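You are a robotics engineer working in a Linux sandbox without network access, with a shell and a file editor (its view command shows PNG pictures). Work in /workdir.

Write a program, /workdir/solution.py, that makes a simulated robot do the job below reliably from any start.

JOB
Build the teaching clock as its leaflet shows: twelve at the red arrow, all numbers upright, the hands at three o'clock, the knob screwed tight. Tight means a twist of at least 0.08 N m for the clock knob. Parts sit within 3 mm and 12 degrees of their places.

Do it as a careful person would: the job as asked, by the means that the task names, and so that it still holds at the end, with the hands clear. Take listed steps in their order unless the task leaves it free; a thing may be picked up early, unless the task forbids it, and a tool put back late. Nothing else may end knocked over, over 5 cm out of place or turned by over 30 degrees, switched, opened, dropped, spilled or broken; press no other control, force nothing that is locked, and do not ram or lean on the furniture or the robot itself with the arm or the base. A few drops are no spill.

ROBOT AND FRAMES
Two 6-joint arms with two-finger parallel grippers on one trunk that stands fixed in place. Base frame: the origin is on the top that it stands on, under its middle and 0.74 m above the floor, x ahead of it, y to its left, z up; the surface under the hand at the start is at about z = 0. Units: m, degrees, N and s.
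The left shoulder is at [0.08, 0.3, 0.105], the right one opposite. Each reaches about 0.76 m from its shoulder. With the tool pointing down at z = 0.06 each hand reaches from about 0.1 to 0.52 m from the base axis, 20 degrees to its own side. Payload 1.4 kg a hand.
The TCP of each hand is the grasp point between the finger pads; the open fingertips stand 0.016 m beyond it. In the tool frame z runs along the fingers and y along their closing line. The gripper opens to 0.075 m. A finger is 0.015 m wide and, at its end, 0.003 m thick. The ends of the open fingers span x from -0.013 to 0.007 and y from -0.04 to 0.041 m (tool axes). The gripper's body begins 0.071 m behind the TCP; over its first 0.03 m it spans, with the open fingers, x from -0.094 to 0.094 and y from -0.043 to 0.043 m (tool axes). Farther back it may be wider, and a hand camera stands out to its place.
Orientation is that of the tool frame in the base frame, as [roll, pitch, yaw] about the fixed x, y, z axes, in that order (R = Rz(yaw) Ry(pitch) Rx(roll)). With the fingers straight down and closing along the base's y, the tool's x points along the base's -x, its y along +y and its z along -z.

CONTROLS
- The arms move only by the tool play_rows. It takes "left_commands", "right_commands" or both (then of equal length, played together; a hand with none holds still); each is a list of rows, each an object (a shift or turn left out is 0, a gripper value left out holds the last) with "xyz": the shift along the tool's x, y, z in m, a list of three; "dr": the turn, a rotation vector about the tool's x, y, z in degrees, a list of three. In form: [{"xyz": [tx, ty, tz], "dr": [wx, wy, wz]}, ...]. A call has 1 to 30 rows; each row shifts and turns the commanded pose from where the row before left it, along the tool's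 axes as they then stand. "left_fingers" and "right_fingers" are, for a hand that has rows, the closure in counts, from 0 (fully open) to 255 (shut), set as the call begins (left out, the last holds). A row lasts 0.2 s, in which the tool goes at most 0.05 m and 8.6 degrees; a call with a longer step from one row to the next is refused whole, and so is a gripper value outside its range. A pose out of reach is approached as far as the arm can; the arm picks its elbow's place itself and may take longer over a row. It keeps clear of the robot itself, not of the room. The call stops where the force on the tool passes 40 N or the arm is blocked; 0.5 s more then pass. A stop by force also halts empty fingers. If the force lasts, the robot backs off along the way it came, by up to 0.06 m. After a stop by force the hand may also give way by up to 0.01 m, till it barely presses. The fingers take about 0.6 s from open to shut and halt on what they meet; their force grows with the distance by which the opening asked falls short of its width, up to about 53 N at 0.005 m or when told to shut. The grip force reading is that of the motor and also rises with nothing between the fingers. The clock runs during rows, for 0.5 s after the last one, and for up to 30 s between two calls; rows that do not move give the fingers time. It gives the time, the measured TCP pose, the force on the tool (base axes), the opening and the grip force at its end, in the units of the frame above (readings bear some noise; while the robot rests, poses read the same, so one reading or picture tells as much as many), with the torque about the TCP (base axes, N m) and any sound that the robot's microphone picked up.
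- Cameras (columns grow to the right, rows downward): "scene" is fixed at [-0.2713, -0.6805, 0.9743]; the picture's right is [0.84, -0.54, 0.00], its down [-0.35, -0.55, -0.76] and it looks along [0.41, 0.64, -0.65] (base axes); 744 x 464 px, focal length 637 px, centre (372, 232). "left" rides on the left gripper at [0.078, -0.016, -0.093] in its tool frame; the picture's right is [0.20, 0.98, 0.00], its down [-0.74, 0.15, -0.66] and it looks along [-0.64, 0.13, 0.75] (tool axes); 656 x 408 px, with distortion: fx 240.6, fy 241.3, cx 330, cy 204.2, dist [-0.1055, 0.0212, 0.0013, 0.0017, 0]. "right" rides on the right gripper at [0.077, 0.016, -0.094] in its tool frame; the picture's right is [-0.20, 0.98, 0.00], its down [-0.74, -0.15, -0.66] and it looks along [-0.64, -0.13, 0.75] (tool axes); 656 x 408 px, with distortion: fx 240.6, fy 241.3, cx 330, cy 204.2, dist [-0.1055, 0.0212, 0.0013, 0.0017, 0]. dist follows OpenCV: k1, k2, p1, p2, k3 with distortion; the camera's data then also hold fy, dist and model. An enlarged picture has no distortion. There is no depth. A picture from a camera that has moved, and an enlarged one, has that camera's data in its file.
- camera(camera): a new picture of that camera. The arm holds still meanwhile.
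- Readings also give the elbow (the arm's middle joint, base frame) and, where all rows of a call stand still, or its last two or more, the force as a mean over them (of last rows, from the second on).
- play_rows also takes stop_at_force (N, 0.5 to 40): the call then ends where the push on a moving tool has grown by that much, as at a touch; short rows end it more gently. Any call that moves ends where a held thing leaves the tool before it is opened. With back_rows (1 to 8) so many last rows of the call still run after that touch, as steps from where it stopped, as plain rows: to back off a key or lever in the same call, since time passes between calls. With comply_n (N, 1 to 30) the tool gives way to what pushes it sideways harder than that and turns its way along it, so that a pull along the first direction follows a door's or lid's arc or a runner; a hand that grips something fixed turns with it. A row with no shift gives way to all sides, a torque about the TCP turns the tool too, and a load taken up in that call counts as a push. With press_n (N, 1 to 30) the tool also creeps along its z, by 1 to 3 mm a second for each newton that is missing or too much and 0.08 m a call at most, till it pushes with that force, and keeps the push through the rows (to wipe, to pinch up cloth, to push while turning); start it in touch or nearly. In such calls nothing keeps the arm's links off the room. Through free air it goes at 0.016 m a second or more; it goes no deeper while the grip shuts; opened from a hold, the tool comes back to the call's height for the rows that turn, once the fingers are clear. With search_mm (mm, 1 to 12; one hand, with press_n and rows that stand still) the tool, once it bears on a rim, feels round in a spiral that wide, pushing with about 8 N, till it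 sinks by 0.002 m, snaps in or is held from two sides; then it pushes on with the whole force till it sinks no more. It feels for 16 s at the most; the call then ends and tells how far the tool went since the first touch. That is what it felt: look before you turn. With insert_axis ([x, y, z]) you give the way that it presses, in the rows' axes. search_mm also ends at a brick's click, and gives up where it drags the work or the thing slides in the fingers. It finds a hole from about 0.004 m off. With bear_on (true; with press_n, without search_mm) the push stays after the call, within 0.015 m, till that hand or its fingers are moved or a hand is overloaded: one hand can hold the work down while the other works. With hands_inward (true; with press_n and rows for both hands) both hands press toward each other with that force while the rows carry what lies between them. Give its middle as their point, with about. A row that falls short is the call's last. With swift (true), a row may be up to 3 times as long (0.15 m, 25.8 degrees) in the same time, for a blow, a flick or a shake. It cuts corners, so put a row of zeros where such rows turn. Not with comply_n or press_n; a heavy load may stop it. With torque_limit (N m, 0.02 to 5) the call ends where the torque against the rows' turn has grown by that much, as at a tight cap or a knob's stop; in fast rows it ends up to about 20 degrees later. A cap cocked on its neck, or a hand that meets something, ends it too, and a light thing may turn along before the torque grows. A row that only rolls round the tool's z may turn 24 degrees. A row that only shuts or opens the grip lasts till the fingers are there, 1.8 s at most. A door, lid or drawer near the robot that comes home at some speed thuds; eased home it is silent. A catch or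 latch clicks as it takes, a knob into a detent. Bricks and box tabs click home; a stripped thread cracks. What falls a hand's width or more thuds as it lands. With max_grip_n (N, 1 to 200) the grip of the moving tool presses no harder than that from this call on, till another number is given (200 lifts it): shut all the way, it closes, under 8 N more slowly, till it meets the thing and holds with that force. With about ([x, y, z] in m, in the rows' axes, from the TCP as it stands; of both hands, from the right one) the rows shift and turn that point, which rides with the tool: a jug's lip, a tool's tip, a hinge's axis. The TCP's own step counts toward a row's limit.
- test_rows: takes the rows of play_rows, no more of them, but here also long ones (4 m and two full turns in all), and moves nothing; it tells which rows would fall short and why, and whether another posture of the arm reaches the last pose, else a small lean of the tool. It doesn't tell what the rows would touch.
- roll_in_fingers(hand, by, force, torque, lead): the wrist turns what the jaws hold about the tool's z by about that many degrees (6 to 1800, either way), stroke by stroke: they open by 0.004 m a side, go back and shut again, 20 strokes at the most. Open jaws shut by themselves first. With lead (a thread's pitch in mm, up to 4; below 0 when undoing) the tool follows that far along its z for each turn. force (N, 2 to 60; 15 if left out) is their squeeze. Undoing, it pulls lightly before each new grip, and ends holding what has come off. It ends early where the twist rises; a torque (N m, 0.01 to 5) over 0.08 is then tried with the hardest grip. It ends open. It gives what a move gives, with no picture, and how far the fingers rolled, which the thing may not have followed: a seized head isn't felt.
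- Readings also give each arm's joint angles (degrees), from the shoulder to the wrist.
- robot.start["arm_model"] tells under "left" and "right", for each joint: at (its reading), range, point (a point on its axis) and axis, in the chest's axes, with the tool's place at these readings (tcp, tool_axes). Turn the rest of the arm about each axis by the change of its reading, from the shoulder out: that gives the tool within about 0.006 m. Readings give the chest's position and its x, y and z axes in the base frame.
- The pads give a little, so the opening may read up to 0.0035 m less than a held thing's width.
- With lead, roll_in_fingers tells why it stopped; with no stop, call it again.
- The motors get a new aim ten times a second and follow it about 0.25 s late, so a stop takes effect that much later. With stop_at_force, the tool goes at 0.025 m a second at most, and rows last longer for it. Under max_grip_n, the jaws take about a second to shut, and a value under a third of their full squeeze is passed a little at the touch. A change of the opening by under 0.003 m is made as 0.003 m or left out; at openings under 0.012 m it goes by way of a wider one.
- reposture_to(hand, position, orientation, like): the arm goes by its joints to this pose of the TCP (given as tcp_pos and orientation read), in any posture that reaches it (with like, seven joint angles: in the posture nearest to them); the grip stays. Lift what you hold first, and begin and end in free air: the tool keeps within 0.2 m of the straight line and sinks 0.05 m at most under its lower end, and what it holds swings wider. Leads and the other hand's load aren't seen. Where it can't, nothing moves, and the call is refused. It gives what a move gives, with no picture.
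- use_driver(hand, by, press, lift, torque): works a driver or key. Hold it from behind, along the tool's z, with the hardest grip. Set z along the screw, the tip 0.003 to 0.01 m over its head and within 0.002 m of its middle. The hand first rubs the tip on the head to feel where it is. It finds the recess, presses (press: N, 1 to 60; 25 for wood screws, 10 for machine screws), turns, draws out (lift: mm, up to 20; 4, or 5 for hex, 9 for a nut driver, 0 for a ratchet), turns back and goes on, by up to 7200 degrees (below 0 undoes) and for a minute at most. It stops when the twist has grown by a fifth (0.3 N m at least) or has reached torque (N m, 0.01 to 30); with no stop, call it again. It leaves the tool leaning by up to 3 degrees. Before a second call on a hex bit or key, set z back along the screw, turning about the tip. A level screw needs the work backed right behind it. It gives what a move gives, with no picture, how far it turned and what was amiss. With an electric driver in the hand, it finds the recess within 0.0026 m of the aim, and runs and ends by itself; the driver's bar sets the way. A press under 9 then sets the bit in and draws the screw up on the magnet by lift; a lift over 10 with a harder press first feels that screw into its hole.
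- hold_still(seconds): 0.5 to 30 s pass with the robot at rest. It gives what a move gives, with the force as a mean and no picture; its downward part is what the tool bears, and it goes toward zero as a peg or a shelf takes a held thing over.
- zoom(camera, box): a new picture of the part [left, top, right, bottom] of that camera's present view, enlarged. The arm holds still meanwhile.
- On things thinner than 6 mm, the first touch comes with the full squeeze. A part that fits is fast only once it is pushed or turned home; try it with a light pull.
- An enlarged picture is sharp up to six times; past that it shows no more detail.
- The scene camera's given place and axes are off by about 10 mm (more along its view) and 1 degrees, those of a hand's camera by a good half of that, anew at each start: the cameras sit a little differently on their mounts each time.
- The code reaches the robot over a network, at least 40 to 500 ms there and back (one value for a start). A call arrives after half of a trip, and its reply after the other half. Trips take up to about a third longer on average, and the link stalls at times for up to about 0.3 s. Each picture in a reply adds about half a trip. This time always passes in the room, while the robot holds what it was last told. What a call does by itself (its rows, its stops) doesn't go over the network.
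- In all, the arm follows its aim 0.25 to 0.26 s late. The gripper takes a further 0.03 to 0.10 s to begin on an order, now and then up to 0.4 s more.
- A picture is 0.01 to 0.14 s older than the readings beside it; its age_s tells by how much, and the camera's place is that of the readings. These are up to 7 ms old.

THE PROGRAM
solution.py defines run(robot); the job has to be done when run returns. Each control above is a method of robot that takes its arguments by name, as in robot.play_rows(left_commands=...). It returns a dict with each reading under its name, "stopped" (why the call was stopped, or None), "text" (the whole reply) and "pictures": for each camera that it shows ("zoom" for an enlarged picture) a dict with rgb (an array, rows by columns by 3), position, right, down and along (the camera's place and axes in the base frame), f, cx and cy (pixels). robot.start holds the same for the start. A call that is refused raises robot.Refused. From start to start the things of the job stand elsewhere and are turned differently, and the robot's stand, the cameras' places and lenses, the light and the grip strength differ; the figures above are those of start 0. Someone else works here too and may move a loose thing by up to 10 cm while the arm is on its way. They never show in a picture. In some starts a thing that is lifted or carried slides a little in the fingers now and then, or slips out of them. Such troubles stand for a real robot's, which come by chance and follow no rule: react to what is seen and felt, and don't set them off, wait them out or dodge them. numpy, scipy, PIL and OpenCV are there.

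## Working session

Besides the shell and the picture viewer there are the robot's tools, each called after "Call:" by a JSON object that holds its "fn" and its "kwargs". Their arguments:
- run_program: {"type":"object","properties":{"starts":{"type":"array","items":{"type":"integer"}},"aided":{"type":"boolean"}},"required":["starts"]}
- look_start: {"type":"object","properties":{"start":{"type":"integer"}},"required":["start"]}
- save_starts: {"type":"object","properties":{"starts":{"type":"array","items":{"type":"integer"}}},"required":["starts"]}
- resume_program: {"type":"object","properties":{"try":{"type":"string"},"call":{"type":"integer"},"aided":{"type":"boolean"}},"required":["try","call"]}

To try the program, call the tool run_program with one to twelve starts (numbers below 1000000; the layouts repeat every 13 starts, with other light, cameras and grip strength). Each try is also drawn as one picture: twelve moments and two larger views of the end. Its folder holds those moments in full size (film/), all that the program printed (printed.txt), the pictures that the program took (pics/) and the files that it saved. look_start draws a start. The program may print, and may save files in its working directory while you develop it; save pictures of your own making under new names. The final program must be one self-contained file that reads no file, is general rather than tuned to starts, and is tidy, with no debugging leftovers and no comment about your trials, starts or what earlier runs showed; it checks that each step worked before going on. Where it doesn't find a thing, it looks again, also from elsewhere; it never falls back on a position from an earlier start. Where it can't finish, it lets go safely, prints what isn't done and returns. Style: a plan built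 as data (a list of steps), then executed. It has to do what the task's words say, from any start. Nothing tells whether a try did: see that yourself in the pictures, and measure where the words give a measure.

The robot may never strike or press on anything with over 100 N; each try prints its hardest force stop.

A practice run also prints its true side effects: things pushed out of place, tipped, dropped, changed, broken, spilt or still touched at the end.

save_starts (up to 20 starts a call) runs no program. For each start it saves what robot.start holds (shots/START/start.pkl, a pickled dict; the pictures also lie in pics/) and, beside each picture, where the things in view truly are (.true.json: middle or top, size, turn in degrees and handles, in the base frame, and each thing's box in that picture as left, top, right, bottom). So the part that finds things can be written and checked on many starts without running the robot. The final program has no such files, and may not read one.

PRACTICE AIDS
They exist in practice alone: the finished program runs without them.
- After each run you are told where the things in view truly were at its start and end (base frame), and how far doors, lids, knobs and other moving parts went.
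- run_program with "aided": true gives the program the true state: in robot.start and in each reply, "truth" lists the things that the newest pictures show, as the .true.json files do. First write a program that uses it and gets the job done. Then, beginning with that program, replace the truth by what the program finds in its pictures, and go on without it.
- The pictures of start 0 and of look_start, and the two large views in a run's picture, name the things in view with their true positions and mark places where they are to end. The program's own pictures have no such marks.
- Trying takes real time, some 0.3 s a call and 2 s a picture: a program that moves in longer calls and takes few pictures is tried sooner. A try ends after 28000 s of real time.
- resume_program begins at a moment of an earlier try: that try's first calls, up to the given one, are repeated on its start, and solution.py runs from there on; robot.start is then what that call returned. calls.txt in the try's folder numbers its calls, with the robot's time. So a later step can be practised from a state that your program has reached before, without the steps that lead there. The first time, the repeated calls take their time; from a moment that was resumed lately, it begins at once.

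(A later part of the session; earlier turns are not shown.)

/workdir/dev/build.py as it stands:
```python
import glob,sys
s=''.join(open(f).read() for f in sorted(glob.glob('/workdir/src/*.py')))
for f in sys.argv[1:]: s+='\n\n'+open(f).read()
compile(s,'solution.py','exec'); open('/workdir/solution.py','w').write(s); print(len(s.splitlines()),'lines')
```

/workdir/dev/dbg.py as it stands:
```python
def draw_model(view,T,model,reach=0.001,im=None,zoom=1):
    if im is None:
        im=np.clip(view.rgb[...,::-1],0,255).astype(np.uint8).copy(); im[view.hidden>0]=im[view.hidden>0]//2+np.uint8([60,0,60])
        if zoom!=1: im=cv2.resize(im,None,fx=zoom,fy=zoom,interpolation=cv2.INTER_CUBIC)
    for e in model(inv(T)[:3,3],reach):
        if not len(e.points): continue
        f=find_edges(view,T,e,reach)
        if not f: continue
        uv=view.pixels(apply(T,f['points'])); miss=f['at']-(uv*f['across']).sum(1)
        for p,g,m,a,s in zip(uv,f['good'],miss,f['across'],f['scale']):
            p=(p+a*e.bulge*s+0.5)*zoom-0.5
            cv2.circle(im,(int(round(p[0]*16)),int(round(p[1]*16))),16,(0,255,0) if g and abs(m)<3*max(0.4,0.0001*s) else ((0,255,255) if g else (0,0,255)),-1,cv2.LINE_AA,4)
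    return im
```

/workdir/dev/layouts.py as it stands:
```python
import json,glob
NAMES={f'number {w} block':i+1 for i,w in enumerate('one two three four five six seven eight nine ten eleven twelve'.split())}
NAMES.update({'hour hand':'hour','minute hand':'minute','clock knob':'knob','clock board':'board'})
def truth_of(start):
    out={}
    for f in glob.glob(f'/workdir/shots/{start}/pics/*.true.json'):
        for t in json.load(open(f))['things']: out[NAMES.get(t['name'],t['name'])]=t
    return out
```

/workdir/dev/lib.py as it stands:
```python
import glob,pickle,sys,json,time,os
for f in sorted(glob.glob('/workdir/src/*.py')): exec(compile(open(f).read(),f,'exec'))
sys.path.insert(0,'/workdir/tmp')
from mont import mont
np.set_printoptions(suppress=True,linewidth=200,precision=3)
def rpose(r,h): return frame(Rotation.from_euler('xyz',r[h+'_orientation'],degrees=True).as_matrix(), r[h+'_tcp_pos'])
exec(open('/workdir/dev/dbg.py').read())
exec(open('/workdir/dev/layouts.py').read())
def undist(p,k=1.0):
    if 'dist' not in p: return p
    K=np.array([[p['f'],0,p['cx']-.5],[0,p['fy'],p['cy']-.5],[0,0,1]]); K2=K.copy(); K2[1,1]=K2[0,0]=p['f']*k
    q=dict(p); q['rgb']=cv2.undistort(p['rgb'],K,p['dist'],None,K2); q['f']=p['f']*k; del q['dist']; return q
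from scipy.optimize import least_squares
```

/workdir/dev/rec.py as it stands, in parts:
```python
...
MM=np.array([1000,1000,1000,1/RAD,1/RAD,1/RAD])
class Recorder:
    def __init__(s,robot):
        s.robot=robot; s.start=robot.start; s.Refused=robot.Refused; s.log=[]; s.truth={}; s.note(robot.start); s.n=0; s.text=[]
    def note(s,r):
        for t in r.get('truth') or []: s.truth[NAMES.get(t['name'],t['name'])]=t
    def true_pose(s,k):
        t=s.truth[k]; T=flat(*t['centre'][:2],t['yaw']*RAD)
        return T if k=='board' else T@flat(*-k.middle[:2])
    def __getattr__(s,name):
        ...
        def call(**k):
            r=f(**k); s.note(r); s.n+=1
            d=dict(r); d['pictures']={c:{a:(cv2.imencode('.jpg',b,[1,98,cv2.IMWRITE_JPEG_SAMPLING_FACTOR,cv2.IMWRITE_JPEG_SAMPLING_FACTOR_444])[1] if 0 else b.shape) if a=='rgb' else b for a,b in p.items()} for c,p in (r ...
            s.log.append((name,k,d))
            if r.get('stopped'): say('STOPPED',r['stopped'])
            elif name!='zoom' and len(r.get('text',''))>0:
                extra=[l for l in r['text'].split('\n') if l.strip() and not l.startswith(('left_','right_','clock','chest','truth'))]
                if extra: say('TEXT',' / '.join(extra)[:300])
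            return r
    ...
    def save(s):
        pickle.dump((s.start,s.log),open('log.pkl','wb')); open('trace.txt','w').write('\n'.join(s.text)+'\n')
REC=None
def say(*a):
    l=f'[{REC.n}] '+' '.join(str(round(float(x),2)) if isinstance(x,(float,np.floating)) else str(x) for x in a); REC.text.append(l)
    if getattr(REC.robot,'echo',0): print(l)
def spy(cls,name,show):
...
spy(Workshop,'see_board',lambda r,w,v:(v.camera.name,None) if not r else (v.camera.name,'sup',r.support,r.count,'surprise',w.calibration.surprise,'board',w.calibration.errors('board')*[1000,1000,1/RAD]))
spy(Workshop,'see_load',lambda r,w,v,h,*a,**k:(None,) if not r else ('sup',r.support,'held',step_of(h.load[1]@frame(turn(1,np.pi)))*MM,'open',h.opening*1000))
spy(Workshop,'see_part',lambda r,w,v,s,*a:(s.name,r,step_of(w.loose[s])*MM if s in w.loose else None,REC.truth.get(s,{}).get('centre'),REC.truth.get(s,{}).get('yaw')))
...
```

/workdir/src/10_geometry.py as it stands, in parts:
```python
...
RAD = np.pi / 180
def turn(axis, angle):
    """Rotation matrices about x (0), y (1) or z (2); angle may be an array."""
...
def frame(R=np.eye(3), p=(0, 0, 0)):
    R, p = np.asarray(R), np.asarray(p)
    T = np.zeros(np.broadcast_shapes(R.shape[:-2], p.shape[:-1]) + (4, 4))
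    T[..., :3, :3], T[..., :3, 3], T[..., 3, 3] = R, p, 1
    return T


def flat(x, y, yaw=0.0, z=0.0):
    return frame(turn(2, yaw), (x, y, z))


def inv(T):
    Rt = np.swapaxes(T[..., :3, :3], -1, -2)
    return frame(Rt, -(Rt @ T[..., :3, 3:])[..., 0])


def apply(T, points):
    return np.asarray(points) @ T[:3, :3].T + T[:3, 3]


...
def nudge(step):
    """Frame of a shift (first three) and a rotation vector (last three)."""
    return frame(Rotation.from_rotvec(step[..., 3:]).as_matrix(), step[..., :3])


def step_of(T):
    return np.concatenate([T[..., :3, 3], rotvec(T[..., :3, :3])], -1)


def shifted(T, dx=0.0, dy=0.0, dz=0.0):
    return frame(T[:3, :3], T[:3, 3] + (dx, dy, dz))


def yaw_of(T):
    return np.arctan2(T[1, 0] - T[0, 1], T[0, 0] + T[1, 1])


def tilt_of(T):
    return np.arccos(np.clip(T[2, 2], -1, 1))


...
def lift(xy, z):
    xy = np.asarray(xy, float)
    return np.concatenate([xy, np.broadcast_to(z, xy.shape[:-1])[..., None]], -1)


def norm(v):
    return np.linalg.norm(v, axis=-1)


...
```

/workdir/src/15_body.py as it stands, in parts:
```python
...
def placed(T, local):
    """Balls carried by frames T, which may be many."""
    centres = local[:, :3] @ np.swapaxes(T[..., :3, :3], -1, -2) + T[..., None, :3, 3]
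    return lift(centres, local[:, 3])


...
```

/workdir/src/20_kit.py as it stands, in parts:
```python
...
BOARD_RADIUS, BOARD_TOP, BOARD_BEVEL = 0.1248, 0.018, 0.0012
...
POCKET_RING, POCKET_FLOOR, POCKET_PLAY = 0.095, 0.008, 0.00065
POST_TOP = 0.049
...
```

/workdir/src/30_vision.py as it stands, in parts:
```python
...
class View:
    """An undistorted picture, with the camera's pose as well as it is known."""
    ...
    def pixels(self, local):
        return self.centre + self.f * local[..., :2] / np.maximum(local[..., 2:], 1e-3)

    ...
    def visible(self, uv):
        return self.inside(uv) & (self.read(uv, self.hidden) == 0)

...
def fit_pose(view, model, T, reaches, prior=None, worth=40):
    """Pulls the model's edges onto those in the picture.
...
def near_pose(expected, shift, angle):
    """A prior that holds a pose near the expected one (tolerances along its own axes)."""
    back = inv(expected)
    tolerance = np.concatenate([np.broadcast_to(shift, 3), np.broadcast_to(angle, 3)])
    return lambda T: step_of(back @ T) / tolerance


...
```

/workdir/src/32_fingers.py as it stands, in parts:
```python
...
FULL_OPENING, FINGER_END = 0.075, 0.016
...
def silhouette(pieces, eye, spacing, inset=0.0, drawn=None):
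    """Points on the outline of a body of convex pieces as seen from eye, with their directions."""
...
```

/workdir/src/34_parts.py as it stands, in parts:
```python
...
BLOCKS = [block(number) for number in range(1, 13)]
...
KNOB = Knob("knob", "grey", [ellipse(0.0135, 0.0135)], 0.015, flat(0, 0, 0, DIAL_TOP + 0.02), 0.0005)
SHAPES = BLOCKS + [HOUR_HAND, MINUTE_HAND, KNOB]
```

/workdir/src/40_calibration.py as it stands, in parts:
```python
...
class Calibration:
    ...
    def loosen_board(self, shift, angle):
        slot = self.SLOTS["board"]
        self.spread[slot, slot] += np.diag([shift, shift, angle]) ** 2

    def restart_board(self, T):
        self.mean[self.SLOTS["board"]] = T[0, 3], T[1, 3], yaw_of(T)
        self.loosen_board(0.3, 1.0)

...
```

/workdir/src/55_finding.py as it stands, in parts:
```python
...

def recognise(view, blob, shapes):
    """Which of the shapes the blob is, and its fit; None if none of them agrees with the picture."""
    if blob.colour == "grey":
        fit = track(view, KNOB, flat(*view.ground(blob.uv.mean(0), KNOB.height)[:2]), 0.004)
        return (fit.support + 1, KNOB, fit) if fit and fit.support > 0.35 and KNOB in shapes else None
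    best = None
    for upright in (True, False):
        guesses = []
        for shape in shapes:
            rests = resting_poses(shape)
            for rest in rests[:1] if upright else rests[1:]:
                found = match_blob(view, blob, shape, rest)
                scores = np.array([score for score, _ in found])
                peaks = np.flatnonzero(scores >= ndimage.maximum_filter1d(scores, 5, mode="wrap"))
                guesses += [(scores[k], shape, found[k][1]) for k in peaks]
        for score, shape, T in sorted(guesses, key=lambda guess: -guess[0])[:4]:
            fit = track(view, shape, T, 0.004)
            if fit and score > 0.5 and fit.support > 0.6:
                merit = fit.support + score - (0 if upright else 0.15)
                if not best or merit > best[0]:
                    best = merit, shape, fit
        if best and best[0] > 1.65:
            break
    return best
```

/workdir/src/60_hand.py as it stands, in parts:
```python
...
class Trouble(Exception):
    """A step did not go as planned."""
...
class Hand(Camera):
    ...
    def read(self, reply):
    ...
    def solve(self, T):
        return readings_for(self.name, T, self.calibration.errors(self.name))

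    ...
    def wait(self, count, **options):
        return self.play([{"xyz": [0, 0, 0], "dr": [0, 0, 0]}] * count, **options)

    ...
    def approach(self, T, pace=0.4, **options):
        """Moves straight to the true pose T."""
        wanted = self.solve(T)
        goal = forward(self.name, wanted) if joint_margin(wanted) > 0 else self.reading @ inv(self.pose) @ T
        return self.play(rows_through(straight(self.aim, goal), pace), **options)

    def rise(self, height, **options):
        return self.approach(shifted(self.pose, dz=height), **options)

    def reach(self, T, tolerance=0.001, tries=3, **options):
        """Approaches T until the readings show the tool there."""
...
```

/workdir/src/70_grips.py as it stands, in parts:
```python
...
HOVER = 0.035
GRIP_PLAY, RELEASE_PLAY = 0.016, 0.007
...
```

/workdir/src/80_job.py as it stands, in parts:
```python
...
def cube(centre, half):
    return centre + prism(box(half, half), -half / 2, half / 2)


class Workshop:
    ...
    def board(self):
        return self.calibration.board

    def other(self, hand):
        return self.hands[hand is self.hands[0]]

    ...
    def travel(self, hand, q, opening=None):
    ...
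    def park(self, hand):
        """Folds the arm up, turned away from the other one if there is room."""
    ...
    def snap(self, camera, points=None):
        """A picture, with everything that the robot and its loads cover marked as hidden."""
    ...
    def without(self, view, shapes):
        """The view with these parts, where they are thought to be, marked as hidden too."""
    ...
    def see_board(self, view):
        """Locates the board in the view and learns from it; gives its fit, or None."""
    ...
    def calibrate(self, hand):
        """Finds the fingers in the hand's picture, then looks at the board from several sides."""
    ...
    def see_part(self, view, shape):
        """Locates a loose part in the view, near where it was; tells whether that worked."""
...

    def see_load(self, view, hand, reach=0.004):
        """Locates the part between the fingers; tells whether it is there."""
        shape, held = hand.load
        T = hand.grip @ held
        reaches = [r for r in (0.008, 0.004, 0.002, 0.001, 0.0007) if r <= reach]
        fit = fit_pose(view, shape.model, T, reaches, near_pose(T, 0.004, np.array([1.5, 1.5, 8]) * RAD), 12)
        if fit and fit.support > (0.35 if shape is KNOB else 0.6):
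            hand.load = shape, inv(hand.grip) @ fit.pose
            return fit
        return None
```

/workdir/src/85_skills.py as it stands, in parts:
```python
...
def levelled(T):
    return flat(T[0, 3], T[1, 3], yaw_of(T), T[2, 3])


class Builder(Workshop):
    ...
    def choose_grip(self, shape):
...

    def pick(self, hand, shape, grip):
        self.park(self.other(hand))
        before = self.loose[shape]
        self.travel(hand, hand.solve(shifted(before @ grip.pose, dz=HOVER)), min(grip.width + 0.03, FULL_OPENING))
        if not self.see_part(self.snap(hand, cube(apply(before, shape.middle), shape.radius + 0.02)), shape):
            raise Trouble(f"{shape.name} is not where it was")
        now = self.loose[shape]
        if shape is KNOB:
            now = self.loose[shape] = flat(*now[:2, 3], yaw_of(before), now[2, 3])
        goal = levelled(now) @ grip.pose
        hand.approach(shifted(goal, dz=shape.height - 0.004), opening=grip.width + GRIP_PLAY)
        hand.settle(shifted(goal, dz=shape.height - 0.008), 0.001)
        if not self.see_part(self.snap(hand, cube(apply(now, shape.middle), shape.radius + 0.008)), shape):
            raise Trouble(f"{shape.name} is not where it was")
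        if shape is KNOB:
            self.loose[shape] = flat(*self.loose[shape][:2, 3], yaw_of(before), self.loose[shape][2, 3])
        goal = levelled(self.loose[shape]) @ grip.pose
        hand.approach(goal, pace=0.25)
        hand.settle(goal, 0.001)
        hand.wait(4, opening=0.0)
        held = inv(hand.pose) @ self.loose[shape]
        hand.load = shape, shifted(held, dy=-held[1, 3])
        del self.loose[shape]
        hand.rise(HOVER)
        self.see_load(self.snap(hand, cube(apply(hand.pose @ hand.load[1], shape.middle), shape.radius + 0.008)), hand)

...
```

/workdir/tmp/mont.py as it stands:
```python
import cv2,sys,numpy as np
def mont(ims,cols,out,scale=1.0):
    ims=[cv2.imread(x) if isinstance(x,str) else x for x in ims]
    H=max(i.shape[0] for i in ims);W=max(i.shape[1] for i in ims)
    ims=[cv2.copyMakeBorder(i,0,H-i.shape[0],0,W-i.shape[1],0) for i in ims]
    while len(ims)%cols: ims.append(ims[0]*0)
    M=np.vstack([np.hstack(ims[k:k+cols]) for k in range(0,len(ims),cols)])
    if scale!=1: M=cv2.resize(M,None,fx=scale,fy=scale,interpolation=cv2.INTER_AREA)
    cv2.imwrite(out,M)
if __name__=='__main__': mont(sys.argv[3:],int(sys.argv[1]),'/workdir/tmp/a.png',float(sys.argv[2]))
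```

```bash
cd /workdir; python - <<'E'
p='src/80_job.py'; s=open(p).read()
a=s.index('    def see_load(')
s=s[:a]+'''    def see_load(self, view, hand, sunk=0.0):
        """Locates the part between the fingers, whose lowest sunk metres may be hidden."""
        shape, held = hand.load
        fit = track_held(view, shape, hand.grip, held, sunk)
        if fit:
            hand.load = shape, inv(hand.grip) @ fit.pose
        return fit
'''
open(p,'w').write(s)

p='src/55_finding.py'; s=open(p).read()
s=s.replace('''def recognise(view''','''def upper_part(shape, level):
    """The model of a part that shows only above that level."""
    def model(eye, reach):
        return [edges for edges in shape.model(eye, reach) if (edges.points[:, 2] >= level).all()]
    return model


def track_held(view, shape, tool, held, sunk):
    """Fits a part between the pads of the tool: it may have slid along them or swung about their line."""
    pads = frame(held[:3, :3] @ turn(2, np.arctan2(-held[1, 0], held[1, 1])))
    spin = 8 if shape.is_round or shape not in BLOCKS else 2
    tolerance = np.array([0.004, 0.001, 0.004, 1.2 * RAD, 5 * RAD, spin * RAD])
    model = upper_part(shape, sunk)

    def fitted(start):
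        def prior(T):
            return step_of(inv(pads) @ inv(tool) @ T @ inv(start) @ pads) / tolerance
        fit = fit_pose(view, model, tool @ start, [0.003, 0.002, 0.001, 0.0007], prior, 12)
        return fit if fit and fit.support > 0.5 else None

    first = fitted(held)
    if first and first.support > 0.75:
        return first
    steps = np.stack(np.meshgrid(np.arange(-8, 9, 2) * 1e-3, 0, np.arange(-8, 15, 2) * 1e-3,
                                 0, np.arange(-30, 31, 6) * RAD, 0), -1).reshape(-1, 6)
    starts = nudge(steps) @ held
    points, outward, _ = silhouette(shape.pieces, inv(tool @ held)[:3, 3], 0.002)
    paint = cv2.GaussianBlur(np.float32(shape.paint(view.rgb)), (0, 0), 0.0007 * view.f / tool[2, 3])
    inner, outer = (view.pixels(placed(tool @ starts, lift(points + k * outward, 0))[..., :3]) for k in (-0.0015, 0.0015))
    score = ((view.read(inner, paint) - view.read(outer, paint)) * view.visible(outer))[:, points[:, 2] >= sunk].sum(1)
    fits = [fit for fit in (first, fitted(starts[score.argmax()])) if fit]
    return max(fits, key=lambda fit: fit.support, default=None)


def recognise(view''')
open(p,'w').write(s)

p='src/85_skills.py'; s=open(p).read()
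a=s.index('    def pick(')
s=s[:a]+'''    def sight_part(self, hand, shape, margin):
        before = self.loose[shape]
        if not self.see_part(self.snap(hand, cube(apply(before, shape.middle), shape.radius + margin)), shape):
            del self.loose[shape]
            raise Trouble(f"the {shape.name} is not where it was")
        if shape is KNOB:
            self.loose[shape] = flat(*self.loose[shape][:2, 3], yaw_of(before), self.loose[shape][2, 3])
        change = step_of(inv(before) @ self.loose[shape])
        if norm(change[:2]) > 0.025 or norm(change[3:]) > 20 * RAD:
            raise Trouble(f"the {shape.name} lies otherwise than was thought")
        return levelled(self.loose[shape])

    def pick(self, hand, shape, grip):
        self.park(self.other(hand))
        self.travel(hand, hand.solve(shifted(self.loose[shape] @ grip.pose, dz=HOVER)),
                    min(grip.width + 0.03, FULL_OPENING))
        goal = self.sight_part(hand, shape, 0.025) @ grip.pose
        hand.reach(shifted(goal, dz=shape.height - 0.004), 0.002, opening=grip.width + GRIP_PLAY)
        goal = self.sight_part(hand, shape, 0.01) @ grip.pose
        hand.reach(goal, 0.0015, pace=0.2)
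        hand.wait(4, opening=0.0)
        if abs(hand.opening - grip.width + 0.001) > 0.004:
            hand.wait(3, opening=grip.width + GRIP_PLAY)
            hand.rise(HOVER)
            raise Trouble(f"the fingers missed the {shape.name}")
        held = inv(hand.pose) @ self.loose.pop(shape)
        hand.load = shape, shifted(held, dy=-held[1, 3])
        hand.reach(shifted(goal, dz=HOVER), 0.005)

    def sight_seat(self, hand, sunk=0.0):
        """Looks at the held part and the board; gives the part's pose in the board's frame."""
        shape, held = hand.load
        view = self.snap(hand, cube((hand.pose @ held)[:3, 3], 0.065))
        if not self.see_load(view, hand, sunk):
            raise Trouble(f"the {shape.name} is not seen in the fingers")
        fit = self.see_board(view)
        if not fit:
            raise Trouble("the board is not where it was")
        return inv(fit.pose) @ hand.grip @ hand.load[1]

    def carried_to(self, hand, now, aim):
        """The tool's pose that takes the held part from now to aim, both in the board's frame."""
        return self.board @ aim @ inv(now) @ inv(self.board) @ hand.pose

    def align(self, hand, seat, mouth):
        """Brings the held part to just over the mouth of its seat, by eye; gives the tool's pose there."""
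        over, aim = shifted(seat, dz=mouth + 0.027), shifted(seat, dz=mouth + 0.003)
        now = inv(self.board) @ hand.pose @ hand.load[1]
        for attempt in range(9):
            if norm(step_of(inv(aim) @ now)[:2]) > 0.012:
                self.travel(hand, hand.solve(self.carried_to(hand, now, over)))
            elif attempt:
                hand.reach(self.carried_to(hand, now, aim), 0.002, pace=0.2)
            now = self.sight_seat(hand)
            miss = step_of(inv(aim) @ now)
            slack = 1 + 0.15 * attempt
            if norm(miss[:2]) < 0.0006 * slack and abs(miss[2]) < 0.002 and norm(miss[3:]) < slack * RAD:
                return self.carried_to(hand, now, aim)
        raise Trouble(f"the {hand.load[0].name} does not come over its place")

    def insert(self, hand):
        shape, held = hand.load
        seat = shape.seat
        mouth = (BOARD_TOP if shape in BLOCKS else POST_TOP) - seat[2, 3]
        for _ in range(4):
            goal = self.align(hand, seat, mouth)
            hand.approach(shifted(goal, dz=-mouth - 0.0045), pace=0.08, stop_at_force=18)
            self.calibration.loosen_board(0.002, RAD)
            miss = step_of(inv(seat) @ self.sight_seat(hand, mouth + 0.001 if shape in BLOCKS else 0))
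            if norm(miss[:2]) < 0.003 and miss[2] < 0.004 and norm(miss[3:]) < 7 * RAD:
                break
            hand.reach(goal, 0.002, pace=0.15)
        else:
            raise Trouble(f"the {shape.name} does not go into its place")
        hand.wait(3, opening=hand.opening + RELEASE_PLAY)
        hand.load = None
        self.seated.append(shape)
        hand.rise(HOVER)
        view = self.snap(hand, cube((self.board @ seat)[:3, 3], 0.06))
        return self.see_seated(view, shape, self.see_board(view))

    def see_seated(self, view, shape, board):
        """The pose of a part in the frame of its seat, or None if it is not seen near there."""
        T = board.pose @ shape.seat
        model = upper_part(shape, BOARD_TOP - POCKET_FLOOR if shape in BLOCKS else 0)
        others = self.without(view, [s for s in self.seated if s is not shape and s.colour == shape.colour])
        prior = near_pose(T, 0.002, np.array([2, 2, 10]) * RAD)
        fit = fit_pose(others, model, T, [0.004, 0.002, 0.001, 0.0007], prior, 12)
        return inv(T) @ fit.pose if fit and fit.support > 0.5 else None
'''
open(p,'w').write(s)

p='dev/rec.py'; s=open(p).read()
s=s.replace("not l.startswith(('left_','right_','clock','chest','truth'))","not l.startswith(('left_','right_','clock','chest','truth')) and 'joints allow' not in l")
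s=s.replace("s.n=0; s.text=[]","s.n=0; s.text=[]; s.cases=[]; s.zooms=0")
s=s.replace("r=f(**k); s.note(r); s.n+=1","r=f(**k); s.note(r); s.n+=1; s.zooms+=name=='zoom'")
s=s.replace("pickle.dump((s.start,s.log),open('log.pkl','wb'));","pickle.dump((s.start,s.log),open('log.pkl','wb')); pickle.dump(s.cases,open('cases.pkl','wb'));")
s=s.replace("spy(Workshop,'see_load'","spy(Workshop,'see_load'",1)
s+='''
def keep(kind,v,**k):
    REC.cases.append(dict(kind=kind,n=REC.n,zoom=v.zoom,pose=v.pose,hidden=cv2.imencode('.png',v.hidden)[1],balance=v.camera.balance,camera=v.camera.name,**k))
def before(cls,name,do):
    f=getattr(cls,name)
    def g(*a,**k):
        do(*a,**k); return f(*a,**k)
    setattr(cls,name,g)
spy(Camera,'snap',lambda r,*a:setattr(r,'zoom',REC.zooms-1))
before(Workshop,'see_load',lambda w,v,h,sunk=0:keep('load',v,shape=h.load[0].name,tool=h.grip,held=h.load[1],sunk=sunk))
before(Workshop,'see_part',lambda w,v,s:keep('part',v,shape=s.name,T=w.loose[s]))
before(Workshop,'see_board',lambda w,v:keep('board',v,T=w.board,seated=[s.name for s in w.seated]))
before(Builder,'see_seated',lambda w,v,s,b:keep('seated',v,shape=s.name,board=b and b.pose))
'''
open(p,'w').write(s)
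E
cat > dev/exp1.py <<'E'
def run(robot):
    global REC
    REC=Recorder(robot)
    try:
        w=Builder(REC)
        w.calibration.restart_board(REC.true_pose('board')); w.board_known=True
        for h in w.hands: w.park(h)
        w.see_board(w.snap(w.scene))
        for h in w.hands:
            w.calibrate(h); w.park(h)
        w.caution=0
        for s in SHAPES:
            if s in REC.truth: w.loose[s]=REC.true_pose(s)
        for s in SHAPES[:-1]:
          for attempt in range(3):
            if s not in w.loose:
                w.snap(w.scene)
                if s not in REC.truth: break
                w.loose[s]=REC.true_pose(s)
            cost,h,g=w.choose_grip(s); say('PART',s.name,cost,h and h.name,g and g.width*1000,g and tilt_of(g.pose)/RAD-180)
            if h is None: break
            try:
                w.pick(h,s,g); r=w.insert(h); say('SEATED',s.name,r is not None and step_of(r)*MM,REC.truth[s]); break
            except Trouble as e:
                say('TROUBLE',e)
                if h.load: raise
    except Exception:
        say(traceback.format_exc()); print(REC.text[-1])
    REC.save()
E
python dev/build.py dev/rec.py dev/exp1.py
```

```text
1883 lines
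```

Call:
{"fn": "run_program", "kwargs": {"starts": [3,11], "aided": true}}

```text
start 3: the program ran to its end; ended at 110 s after 67 calls; force stops 0; side effects: ck one is still touched; picture: runs/009_start3/film.png
truly, at the start (base frame, m): clock board middle [0.348, 0.153, 0.025], turned -71.0 degrees; number one block middle [0.35, -0.167, 0.013], turned 32.0 degrees; number two block middle [0.503, 0.379, 0.013], turned 62.0 degrees; number three block middle [0.146, -0.125, 0.013], turned -118.0 degrees; number four block middle [0.4, 0.374, 0.013], turned -76.0 degrees; number five block middle [0.11, 0.186, 0.013], turned 49.0 degrees; number six block middle [0.108, 0.051, 0.013], turned 69.0 degrees; number seven block middle [0.461, 0.524, 0.013], turned 18.0 degrees; number eight block middle [0.322, -0.058, 0.013], turned -173.0 degrees; number nine block middle [0.258, 0.422, 0.013], turned -54.0 degrees; number ten block middle [0.437, -0.114, 0.013], turned 178.0 degrees; number eleven block middle [0.306, 0.492, 0.013], turned -4.0 degrees; number twelve block middle [0.247, 0.613, 0.013], turned 98.0 degrees; hour hand middle [0.118, 0.407, 0.005], turned -105.0 degrees; minute hand middle [0.246, -0.132, 0.005], turned -68.0 degrees; clock knob middle [0.301, 0.351, 0.008], turned -59.0 degrees
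truly, at the end (base frame, m): clock board middle [0.348, 0.153, 0.025], turned -71.0 degrees; number one block middle [0.46, 0.133, 0.05], turned -71.0 degrees; number two block middle [0.503, 0.379, 0.013], turned 62.0 degrees; number three block middle [0.146, -0.125, 0.013], turned -118.0 degrees; number four block middle [0.4, 0.374, 0.013], turned -76.0 degrees; number five block middle [0.11, 0.186, 0.013], turned 49.0 degrees; number six block middle [0.108, 0.051, 0.013], turned 69.0 degrees; number seven block middle [0.461, 0.524, 0.013], turned 18.0 degrees; number eight block middle [0.322, -0.058, 0.013], turned -173.0 degrees; number nine block middle [0.258, 0.422, 0.013], turned -54.0 degrees; number ten block middle [0.437, -0.114, 0.013], turned 178.0 degrees; number eleven block middle [0.306, 0.492, 0.013], turned -4.0 degrees; number twelve block middle [0.247, 0.613, 0.013], turned 98.0 degrees; hour hand middle [0.118, 0.407, 0.005], turned -105.0 degrees; minute hand middle [0.246, -0.132, 0.005], turned -68.0 degrees; clock knob middle [0.301, 0.351, 0.008], turned -59.0 degrees
ss [ -4.9 -17.    0.2] [ 9.2 -4.   3. ] F [ 2.2 -0.3  0.3]
[62] TEXT left hand out of reach, approached as far as the arm can: row 3 (row 3: joint 6 at its end (1 is at the shoulder); short by 0.003 m and 1.0 degrees)
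[62] approach left miss [ -5.3 -18.1   0.9] [ 8.3 -3.5  3.6] F [ 1.3  0.1 -0.4]
[63] see_load sup 0.61 held [  2.5  -0.3  44.6 -20.9  50.6 -51.9] open 26.2
[63] see_board left sup 0.72 199 surprise 0.98 board [339.1 153.3 -71.1]
[63] sight_seat [15.4 -8.7  8.9  5.4  6.   3.3] F [ 1.3  0.1 -0.4]
[64] TEXT left hand out of reach, approached as far as the arm can: row 2 (row 2: joint 4, 6 at its end (1 is at the shoulder); short by 0.013 m and 4.0 degrees)
[64] follow left 2 q [  11.   42.   64.   84.   49. -118.] miss [  7.5 -20.5 -11.6]
[65] see_load sup 0.6 held [  2.3  -0.4  44.9 -20.8  50.5 -51.6] open 26.2
[65] see_board left sup 0.8 250 surprise 1.49 board [339.1 153.3 -71.1]
[65] sight_seat [20.8  7.5 19.3  8.6  4.8  3.1] F [-7.  -1.3 -2.4]
[66] TEXT left hand out of reach, approached as far as the arm can: row 3 (row 3: joint 4, 6 at its end (1 is at the shoulder); short by 0.01 m and 4.0 degrees)
[66] follow left 2 q [  11.   42.   65.   84.   49. -118.] miss [  5.2 -20.8 -13.1]
[67] see_load None
[67] TROUBLE the block 1 is not seen in the fingers
[67] Traceback (most recent call last):
  File "solution.py", line 1877, in run
    w.pick(h,s,g); r=w.insert(h); say('SEATED',s.name,r is not None and step_of(r)*MM,REC.truth[s]); break
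                     ~~~~~~~~^^^
  File "solution.py", line 1765, in insert
    goal = self.align(hand, seat, mouth)
  File "solution.py", line 1753, in align
    now = self.sight_seat(hand)
  File "solution.py", line 1827, in g
    r=f(*a,**k)
  File "solution.py", line 1734, in sight_seat
    raise Trouble(f"the {shape.name} is not seen in the fingers")
<run_path>.Trouble: the block 1 is not seen in the fingers

[67] Traceback (most recent call last):
  File "solution.py", line 1877, in run
    w.pick(h,s,g); r=w.insert(h); say('SEATED',s.name,r is not None and step_of(r)*MM,REC.truth[s]); break
                     ~~~~~~~~^^^
  File "solution.py", line 1765, in insert
    goal = self.align(hand, seat, mouth)
  File "solution.py", line 1753, in align
    now = self.sight_seat(hand)
  File "solution.py", line 1827, in g
    r=f(*a,**k)
  File "solution.py", line 1734, in sight_seat
    raise Trouble(f"the {shape.name} is not seen in the fingers")
<run_path>.Trouble: the block 1 is not seen in the fingers

start 11: the program ran to its end; ended at 121 s after 74 calls; force stops 0; side effects: ck two is still touched; picture: runs/009_start11/film.png
truly, at the start (base frame, m): clock board middle [0.302, 0.157, 0.025], turned -97.0 degrees; number one block middle [0.166, -0.042, 0.013], turned 64.0 degrees; number two block middle [0.41, 0.548, 0.013], turned 119.0 degrees; number three block middle [0.33, -0.093, 0.013], turned 15.0 degrees; number four block middle [0.361, 0.496, 0.013], turned -86.0 degrees; number five block middle [0.251, -0.094, 0.013], turned -77.0 degrees; number six block middle [0.494, -0.185, 0.013], turned -11.0 degrees; number seven block middle [0.492, 0.434, 0.013], turned 153.0 degrees; number eight block middle [0.112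, -0.125, 0.013], turned -81.0 degrees; number nine block middle [0.508, 0.326, 0.013], turned 66.0 degrees; number ten block middle [0.528, -0.08, 0.013], turned -126.0 degrees; number eleven block middle [0.38, 0.359, 0.013], turned 71.0 degrees; number twelve block middle [0.084, 0.546, 0.013], turned -156.0 degrees; hour hand middle [0.159, 0.53, 0.005], turned -178.0 degrees; minute hand middle [0.217, -0.173, 0.005], turned -109.0 degrees; clock knob middle [0.258, 0.455, 0.008], turned -87.0 degrees
truly, at the end (base frame, m): clock board middle [0.302, 0.156, 0.025], turned -97.0 degrees; number one block middle [0.377, 0.098, 0.022], turned -98.0 degrees; number two block middle [0.334, 0.064, 0.031], turned -97.0 degrees; number three block middle [0.33, -0.093, 0.013], turned 15.0 degrees; number four block middle [0.361, 0.496, 0.013], turned -86.0 degrees; number five block middle [0.251, -0.094, 0.013], turned -77.0 degrees; number six block middle [0.494, -0.185, 0.013], turned -11.0 degrees; number seven block middle [0.492, 0.434, 0.013], turned 153.0 degrees; number eight block middle [0.112, -0.125, 0.013], turned -81.0 degrees; number nine block middle [0.508, 0.326, 0.013], turned 66.0 degrees; number ten block middle [0.528, -0.08, 0.013], turned -126.0 degrees; number eleven block middle [0.38, 0.359, 0.013], turned 71.0 degrees; number twelve block middle [0.084, 0.546, 0.013], turned -156.0 degrees; hour hand middle [0.159, 0.53, 0.005], turned -178.0 degrees; minute hand middle [0.217, -0.173, 0.005], turned -109.0 degrees; clock knob middle [0.258, 0.455, 0.008], turned -87.0 degrees
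 board [297.5 161.4 -96.7]
[62] sight_seat [-5.9  4.6 17.1  1.5  1.5  1.1] F [-1.7  2.1  5.7]
[63] approach left miss [4.4 3.8 3.1] [ 0.8 -1.2  0.5] F [-0.1  3.1 11.4]
[64] approach left miss [4.3 3.7 2.8] [ 0.8 -1.2  0.5] F [ 5.   1.9 16.4]
[65] approach left miss [4.1 3.4 2.6] [ 0.9 -1.1  0.2] F [ 1.5  5.1 14.4]
[66] see_load sup 0.69 held [ 10.9  -1.9  17.7  -5.8  15.7 -47.3] open 31.5
[66] see_board left sup 0.98 232 surprise 16.09 board [297.2 161.4 -96.7]
[66] sight_seat [-6.1  5.1 17.5  1.5  1.5  1.2] F [ 1.5  5.1 14.4]
[67] approach left miss [4.6 4.4 3.8] [ 1.  -1.5  0.8] F [ 4.7  4.6 20.2]
[68] approach left miss [3.8 4.4 2.8] [ 1.1 -1.5  0.6] F [ 6.2  6.3 21.9]
[69] approach left miss [3.9 3.8 2.7] [ 1.2 -1.3  0.3] F [ 3.8  7.5 23.7]
[70] see_load sup 0.64 held [ 11.3  -2.1  17.2  -5.6  16.2 -47.2] open 31.5
[70] see_board left sup 0.99 236 surprise 38.34 board [297.1 161.5 -96.7]
[70] sight_seat [-6.2  5.4 17.7  1.5  1.5  0.4] F [ 3.8  7.5 23.7]
[71] approach left miss [4.2 5.5 2.4] [ 1.4 -1.3  0.2] F [ 5.6  7.3 25.8]
[72] approach left miss [3.8 5.2 1.7] [ 1.4 -1.1  0.1] F [ 6.4  7.1 26. ]
[73] approach left miss [3.5 4.9 1.2] [ 1.4 -1.1  0.1] F [ 5.5  8.9 26. ]
[74] see_load sup 0.62 held [ 12.1  -2.4  16.2  -5.5  16.3 -47.6] open 31.5
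[74] see_board left None
[74] TROUBLE the board is not where it was
[74] Traceback (most recent call last):
  File "solution.py", line 1877, in run
    w.pick(h,s,g); r=w.insert(h); say('SEATED',s.name,r is not None and step_of(r)*MM,REC.truth[s]); break
                     ~~~~~~~~^^^
  File "solution.py", line 1765, in insert
    goal = self.align(hand, seat, mouth)
  File "solution.py", line 1753, in align
    now = self.sight_seat(hand)
  File "solution.py", line 1827, in g
    r=f(*a,**k)
  File "solution.py", line 1737, in sight_seat
    raise Trouble("the board is not where it was")
<run_path>.Trouble: the board is not where it was

[74] Traceback (most recent call last):
  File "solution.py", line 1877, in run
    w.pick(h,s,g); r=w.insert(h); say('SEATED',s.name,r is not None and step_of(r)*MM,REC.truth[s]); break
                     ~~~~~~~~^^^
  File "solution.py", line 1765, in insert
    goal = self.align(hand, seat, mouth)
  File "solution.py", line 1753, in align
    now = self.sight_seat(hand)
  File "solution.py", line 1827, in g
    r=f(*a,**k)
  File "solution.py", line 1737, in sight_seat
    raise Trouble("the board is not where it was")
<run_path>.Trouble: the board is not where it was
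```

```bash
cd /workdir; sed -n '/PART/,$p' runs/009_start3/trace.txt | head -40; echo; sed -n '/PART/,$p' runs/009_start11/trace.txt | head -70
```

```text
[29] PART block 1 2.95 left 27.14 -28.0
[30] follow left 2 q [ 62.  55.  38.  62. 109.  41.] miss [ 0.9  4.  -1.8]
[31] see_part block 1 True [ 346.1 -170.1    2.     0.3    0.7   32.6] [0.35, -0.167, 0.013] 32.0
[32] approach left miss [-1.9  1.  -0.5] [ 0.2  0.3 -0.2] F [ 0.5 -0.6  1.2]
[33] approach left miss [-2.4  0.6 -1.6] [ 0.   0.1 -0. ] F [-4.6  8.9 -1.4]
[34] approach left miss [-0.3 -1.3  1.8] [-0.3 -0.1  0.1] F [-2.8  6.1 -0.6]
[35] see_part block 1 True [ 344.2 -170.8    1.8    0.7    1.4   32.5] [0.35, -0.167, 0.013] 32.0
[36] approach left miss [-1.  -1.2 -0.6] [0.1 0.2 0.1] F [ 3.2 -5.4  1.1]
[37] approach left miss [-0.5 -0.7 -0.2] [0.1 0.2 0.1] F [ 0.9 -1.6 -1.7]
[39] approach left miss [-0.  -1.5  0.7] [-0.1 -0.2  0.1] F [ 3.4 -7.1  1.9]
[40] follow left 3 q [  17.   35.   69.   80.   62. -106.] miss [ 1.1  0.8 -1.8]
[41] see_load sup 0.75 held [  6.5   0.7  27.  -12.7  27.3 -49.8] open 26.2
[41] see_board left sup 0.96 380 surprise 4.78 board [338.9 152.2 -71.4]
[41] sight_seat [-1.1  4.7 37.  -0.2  0.2  0.4] F [ 6.9 -1.7  0.7]
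[42] approach left miss [ 0.7  0.4 -1. ] [-0.  -0.  -0.1] F [1.3 0.6 0.9]
[43] see_load sup 0.75 held [  6.7   0.9  26.8 -12.7  27.2 -50.2] open 26.2
[43] see_board left sup 0.91 335 surprise 1.59 board [338.8 152.1 -71.3]
[43] sight_seat [ 0.2  2.1 12.4 -0.3 -0.   0.2] F [1.3 0.6 0.9]
[44] approach left miss [0.6 0.2 0.3] [-0.1  0.2 -0.2] F [-1.8  0.9 -0.9]
[45] see_load sup 0.76 held [  6.5   0.9  27.  -12.8  27.3 -50.4] open 26.2
[45] see_board left sup 0.92 332 surprise 1.15 board [338.7 152.1 -71.3]
[45] sight_seat [ 0.7  1.2 13.1 -0.1  0.   0.2] F [-1.8  0.9 -0.9]
[46] approach left miss [ 0.9 -0.2  0.2] [0.1 0.1 0.1] F [-1.6  0.6 -0.6]
[47] see_load sup 0.76 held [  6.4   1.1  27.2 -12.9  27.  -50.5] open 26.2
[47] see_board left sup 0.92 334 surprise 0.55 board [338.7 152.1 -71.3]
[47] sight_seat [ 1.   1.2 13.  -0.3 -0.3  0.3] F [-1.6  0.6 -0.6]
[48] approach left miss [ 0.8 -0.5  0.2] [-0.1 -0.2 -0. ] F [ 1.6 -0.2 -1.4]
[49] see_load sup 0.75 held [  6.5   0.8  27.  -13.   27.1 -50.8] open 26.2
[49] see_board left sup 0.91 337 surprise 0.23 board [338.7 152.1 -71.3]
[49] sight_seat [ 0.8  1.2 13.   0.   0.   0.2] F [ 1.6 -0.2 -1.4]
[50] approach left miss [ 0.5 -0.2  0.1] [ 0.1 -0.1  0.2] F [ 0.9  0.4 -1. ]
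[51] see_load sup 0.72 held [  6.7   0.9  26.8 -13.1  27.4 -50.7] open 26.2
[51] see_board left sup 0.92 339 surprise 0.17 board [338.7 152.1 -71.3]
[51] sight_seat [ 0.7  1.5 13.1  0.4  0.2  0.2] F [ 0.9  0.4 -1. ]
[52] approach left miss [ 0.1 -0.2  0.3] [ 0.1 -0.1 -0.1] F [-6.7  1.4 -0.9]
[53] see_load sup 0.73 held [  6.3   1.   27.3 -13.2  27.  -50.7] open 26.2
[53] see_board left sup 0.93 343 surprise 1.46 board [338.7 152.1 -71.3]
[53] sight_seat [ 1.7  0.  13.8 -0.  -0.3 -0.3] F [-6.7  1.4 -0.9]
[54] approach left miss [-0.3 -0.9  1.2] [-0.  -0.  -0.3] F [-4.9  1.2 -0.3]
[55] see_load sup 0.72 held [  6.4   1.1  27.2 -13.3  27.2 -50.8] open 26.2

[29] PART block 1 0.82 left 27.14 -10.0
[31] follow left 2 q [ 76.  19.  92.  65.  79. -90.] miss [0.8 0.6 0.9]
[32] see_part block 1 True [162.4 -40.2  -1.6  -0.1  -0.5  64.4] [0.166, -0.042, 0.013] 64.0
[33] approach left miss [ 0.8 -0.2  0.7] [-0.1 -0.2 -0.4] F [ 1.2 -1.6  0.8]
[34] see_part block 1 True [160.9 -40.1  -1.3  -0.5  -1.4  64.1] [0.166, -0.042, 0.013] 64.0
[35] approach left miss [-0.1 -0.   0.2] [-0.2 -0.3  0.4] F [ 0.5 -2.1  1.2]
[37] approach left miss [ 0.4 -0.5 -1.4] [ 0.1 -0.   0. ] F [ 0.   0.9 -2.4]
[38] follow left 3 q [32. 20. 90. 61. 99. 64.] miss [ 0.1  0.2 -0.5]
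[39] see_load sup 0.87 held [  0.6   0.5  28.5  13.1   6.1 128.6] open 26.1
[39] see_board left sup 0.99 320 surprise 1.91 board [299.2 161.9 -96.7]
[39] sight_seat [ 1.4 -1.4 37.7 -0.5 -0.7 -0.2] F [-4.9  3.7 -1.2]
[40] approach left miss [-0.1 -0.7  0.9] [-0.   0.3  0. ] F [-0.5  0.6  1.1]
[41] see_load sup 0.88 held [  0.8   0.5  28.2  13.1   6.  128.4] open 26.1
[41] see_board left sup 1.0 300 surprise 1.38 board [299.3 161.8 -96.7]
[41] sight_seat [ 0.4  0.3 14.1 -0.3 -0.2  0.5] F [-0.5  0.6  1.1]
[42] approach left miss [-0.3  0.7  1.6] [-0.2 -0.   0.1] F [ 3.8 -2.7  5.5]
[43] see_load sup 0.74 held [  0.9   0.7  28.4  13.3   6.5 128. ] open 26.1
[43] see_board left sup 0.99 293 surprise 0.12 board [298.8 162.  -96.9]
[43] sight_seat [-0.3 -0.3 -0.2 -0.2 -0.3  0.4] F [ 3.8 -2.7  5.5]
[45] approach left miss [ 0.1  0.3 -2.6] [-0.1 -0.   0.1] F [-2.1 -0.2 -2.6]
[46] see_board left sup 0.99 293 surprise 0.56 board [299.1 162.  -96.8]
[46] SEATED block 1 [-0.8  1.  -1.4  1.2  0.8 -0.4] {'name': 'number one block', 'centre': [0.377, 0.099, 0.022], 'size': [0.035, 0.043, 0.025], 'yaw': -98.0, 'tilt': 0, 'foot_top_z': [0.009, 0.034]}
[46] PART block 2 0.82 left 33.0 -10.0
[47] follow left 3 q [-36.  34.  72.  62.  96.  39.] miss [1.  1.4 2.5]
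[48] see_part block 2 True [403.  559.1   1.4  -0.4   0.7 117.9] [0.41, 0.548, 0.013] 119.0
[49] approach left miss [ 0.  -1.  -0.4] [-0.1  0.1  0.1] F [3.8 3.8 0. ]
[50] see_part block 2 True [402.1 560.4   1.9  -0.6   1.1 118.1] [0.41, 0.548, 0.013] 119.0
[51] approach left miss [-1.1 -0.5  0.4] [-0.   0.1 -0.1] F [2.1 0.9 0.2]
[53] approach left miss [ 0.  -0.4 -1.9] [-0.2  0.3 -0.2] F [-0.3 -0.8 -2.1]
[55] follow left 4 q [ 42.  18.  92.  68.  79. -99.] miss [-0.5  0.6  1.4]
[56] see_load sup 0.8 held [ -0.8   0.3  29.5  -4.4  10.9 -46.3] open 31.5
[56] see_board left sup 0.98 268 surprise 7.68 board [298.  161.6 -96.8]
[56] sight_seat [-1.7  0.1 38.9  0.6  1.2  1.8] F [0.3 1.  1.9]
[57] approach left miss [-0.1  0.1 -0.4] [ 0.3 -0.  -0.1] F [-2.7  2.1  0. ]
[58] see_load sup 0.71 held [  7.3  -1.2  21.4  -5.4  14.3 -45.4] open 31.5
[58] see_board left sup 0.98 245 surprise 4.96 board [297.7 161.5 -96.7]
[58] sight_seat [-6.2  5.4 18.3  2.3  3.  -1.3] F [-2.7  2.1  0. ]
[59] approach left miss [1.3 1.1 1.2] [ 0.4 -0.5 -0.3] F [ 2.  -0.4  5.7]
[60] approach left miss [1.2 1.2 1.2] [ 0.4 -0.6 -0.3] F [ 1.6 -0.4  5.6]
[61] approach left miss [0.9 0.9 0.9] [ 0.4 -0.5 -0.3] F [-1.7  2.1  5.7]
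[62] see_load sup 0.74 held [ 10.2  -1.6  18.4  -5.7  15.4 -46.5] open 31.5
[62] see_board left sup 0.98 232 surprise 7.26 board [297.5 161.4 -96.7]
[62] sight_seat [-5.9  4.6 17.1  1.5  1.5  1.1] F [-1.7  2.1  5.7]
[63] approach left miss [4.4 3.8 3.1] [ 0.8 -1.2  0.5] F [-0.1  3.1 11.4]
[64] approach left miss [4.3 3.7 2.8] [ 0.8 -1.2  0.5] F [ 5.   1.9 16.4]
[65] approach left miss [4.1 3.4 2.6] [ 0.9 -1.1  0.2] F [ 1.5  5.1 14.4]
[66] see_load sup 0.69 held [ 10.9  -1.9  17.7  -5.8  15.7 -47.3] open 31.5
[66] see_board left sup 0.98 232 surprise 16.09 board [297.2 161.4 -96.7]
[66] sight_seat [-6.1  5.1 17.5  1.5  1.5  1.2] F [ 1.5  5.1 14.4]
[67] approach left miss [4.6 4.4 3.8] [ 1.  -1.5  0.8] F [ 4.7  4.6 20.2]
[68] approach left miss [3.8 4.4 2.8] [ 1.1 -1.5  0.6] F [ 6.2  6.3 21.9]
[69] approach left miss [3.9 3.8 2.7] [ 1.2 -1.3  0.3] F [ 3.8  7.5 23.7]
[70] see_load sup 0.64 held [ 11.3  -2.1  17.2  -5.6  16.2 -47.2] open 31.5
[70] see_board left sup 0.99 236 surprise 38.34 board [297.1 161.5 -96.7]
[70] sight_seat [-6.2  5.4 17.7  1.5  1.5  0.4] F [ 3.8  7.5 23.7]
[71] approach left miss [4.2 5.5 2.4] [ 1.4 -1.3  0.2] F [ 5.6  7.3 25.8]
[72] approach left miss [3.8 5.2 1.7] [ 1.4 -1.1  0.1] F [ 6.4  7.1 26. ]
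[73] approach left miss [3.5 4.9 1.2] [ 1.4 -1.1  0.1] F [ 5.5  8.9 26. ]
[74] see_load sup 0.62 held [ 12.1  -2.4  16.2  -5.5  16.3 -47.6] open 31.5
[74] see_board left None
[74] TROUBLE the board is not where it was
[74] Traceback (most recent call last):
  File "solution.py", line 1877, in run
    w.pick(h,s,g); r=w.insert(h); say('SEATED',s.name,r is not None and step_of(r)*MM,REC.truth[s]); break
                     ~~~~~~~~^^^
  File "solution.py", line 1765, in insert
    goal = self.align(hand, seat, mouth)
  File "solution.py", line 1753, in align
    now = self.sight_seat(hand)
  File "solution.py", line 1827, in g
```

```bash
cd /workdir; sed -n '/PART/,$p' runs/009_start3/trace.txt | sed -n 41,56p; cat > dev/cases.py <<'E'
BYNAME={s.name:s for s in SHAPES}
def load_cases(run):
    d=glob.glob(f'/workdir/runs/{run}*')[0]; files=sorted(glob.glob(d+'/pics/*_zoom.png'))
    cs=pickle.load(open(d+'/cases.pkl','rb'))
    for c in cs: c['file']=files[c['zoom']]; c['run']=d; c['shape']=BYNAME.get(c.get('shape'))
    return cs
def case_view(c):
    j=json.load(open(c['file'][:-4]+'.json')); j['rgb']=cv2.imread(c['file'])[...,::-1]
    v=View(j,c['balance']); v.pose=c['pose']; v.hidden=cv2.imdecode(c['hidden'],0); return v
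MM=np.array([1000,1000,1000,1/RAD,1/RAD,1/RAD])
def crop(im,v,T,shape,size=320,pad=1.5):
    uv=v.pixels(apply(T,shape.middle)); r=int(pad*shape.radius*v.f/apply(T,shape.middle)[2]); k=im.shape[1]/v.size[0]
    return cv2.resize(cv2.getRectSubPix(im,(int(2*r*k),int(2*r*k)),tuple(map(float,uv*k))),(size,size),interpolation=cv2.INTER_AREA)
E
echo "exec(open('/workdir/dev/cases.py').read())" >> dev/lib.py; cat runs/009_start11/pics/003_zoom.json | head -c 600; cat > tmp/t3.py <<'E'
exec(open('/workdir/dev/lib.py').read())
ims=[]
for run,ns in (('009_start11',(43,56,58,62)),('009_start3',(55,57,59,61))):
  for c in load_cases(run):
    if c['kind']=='load' and c['n'] in ns:
        v=case_view(c); f=track_held(v,c['shape'],c['tool'],c['held'],c['sunk']); T=f.pose if f else c['tool']@c['held']
        ims.append(crop(draw_model(v,T,upper_part(c['shape'],c['sunk']),zoom=3),v,T,c['shape'],400,1.7))
mont(ims,4,'tmp/a.png')
E
python tmp/t3.py
```

```text
[55] see_board left sup 0.92 341 surprise 0.9 board [338.6 152.2 -71.3]
[55] sight_seat [ 1.   0.1 14.2  0.1  0.  -0.2] F [-4.9  1.2 -0.3]
[56] approach left miss [ 0.4 -0.   1.6] [ 0.2  0.1 -0.1] F [-0.9 -0.1  1.6]
[57] see_load sup 0.52 held [ 14.4   0.1  29.4 -21.7  48.5 -50.6] open 26.2
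[57] see_board left sup 0.78 285 surprise 0.34 board [338.8 152.9 -71.2]
[57] sight_seat [-3.6  4.3 -5.2 15.8 15.4  1.4] F [-0.9 -0.1  1.6]
[58] approach left miss [-0.3  1.5 -1. ] [ 0.1 -0.1 -0.1] F [ 6.9 -2.   0.7]
[59] see_load sup 0.67 held [  4.5  -0.3  41.6 -21.2  51.3 -52. ] open 26.2
[59] see_board left sup 0.88 326 surprise 1.42 board [339.  153.2 -71.1]
[59] sight_seat [ 3.7 -7.9 -0.2 16.3 18.1  2.7] F [ 6.9 -2.   0.7]
[60] TEXT left hand out of reach, approached as far as the arm can: row 14 (row 14: joint 6 at its end (1 is at the shoulder); short by 0.004 m and 2.0 degrees)
[60] approach left miss [ -4.6 -16.8   0.2] [ 9.1 -4.   3.1] F [-4.8  1.  -0.6]
[61] TEXT left hand out of reach, approached as far as the arm can: row 1 (row 1: joint 6 at its end (1 is at the shoulder); short by 0.003 m and 1.0 degrees)
[61] approach left miss [ -4.9 -17.    0.2] [ 9.2 -4.   3. ] F [ 2.2 -0.3  0.3]
[62] TEXT left hand out of reach, approached as far as the arm can: row 3 (row 3: joint 6 at its end (1 is at the shoulder); short by 0.003 m and 1.0 degrees)
[62] approach left miss [ -5.3 -18.1   0.9] [ 8.3 -3.5  3.6] F [ 1.3  0.1 -0.4]cat: runs/009_start11/pics/003_zoom.json: No such file or directory
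```

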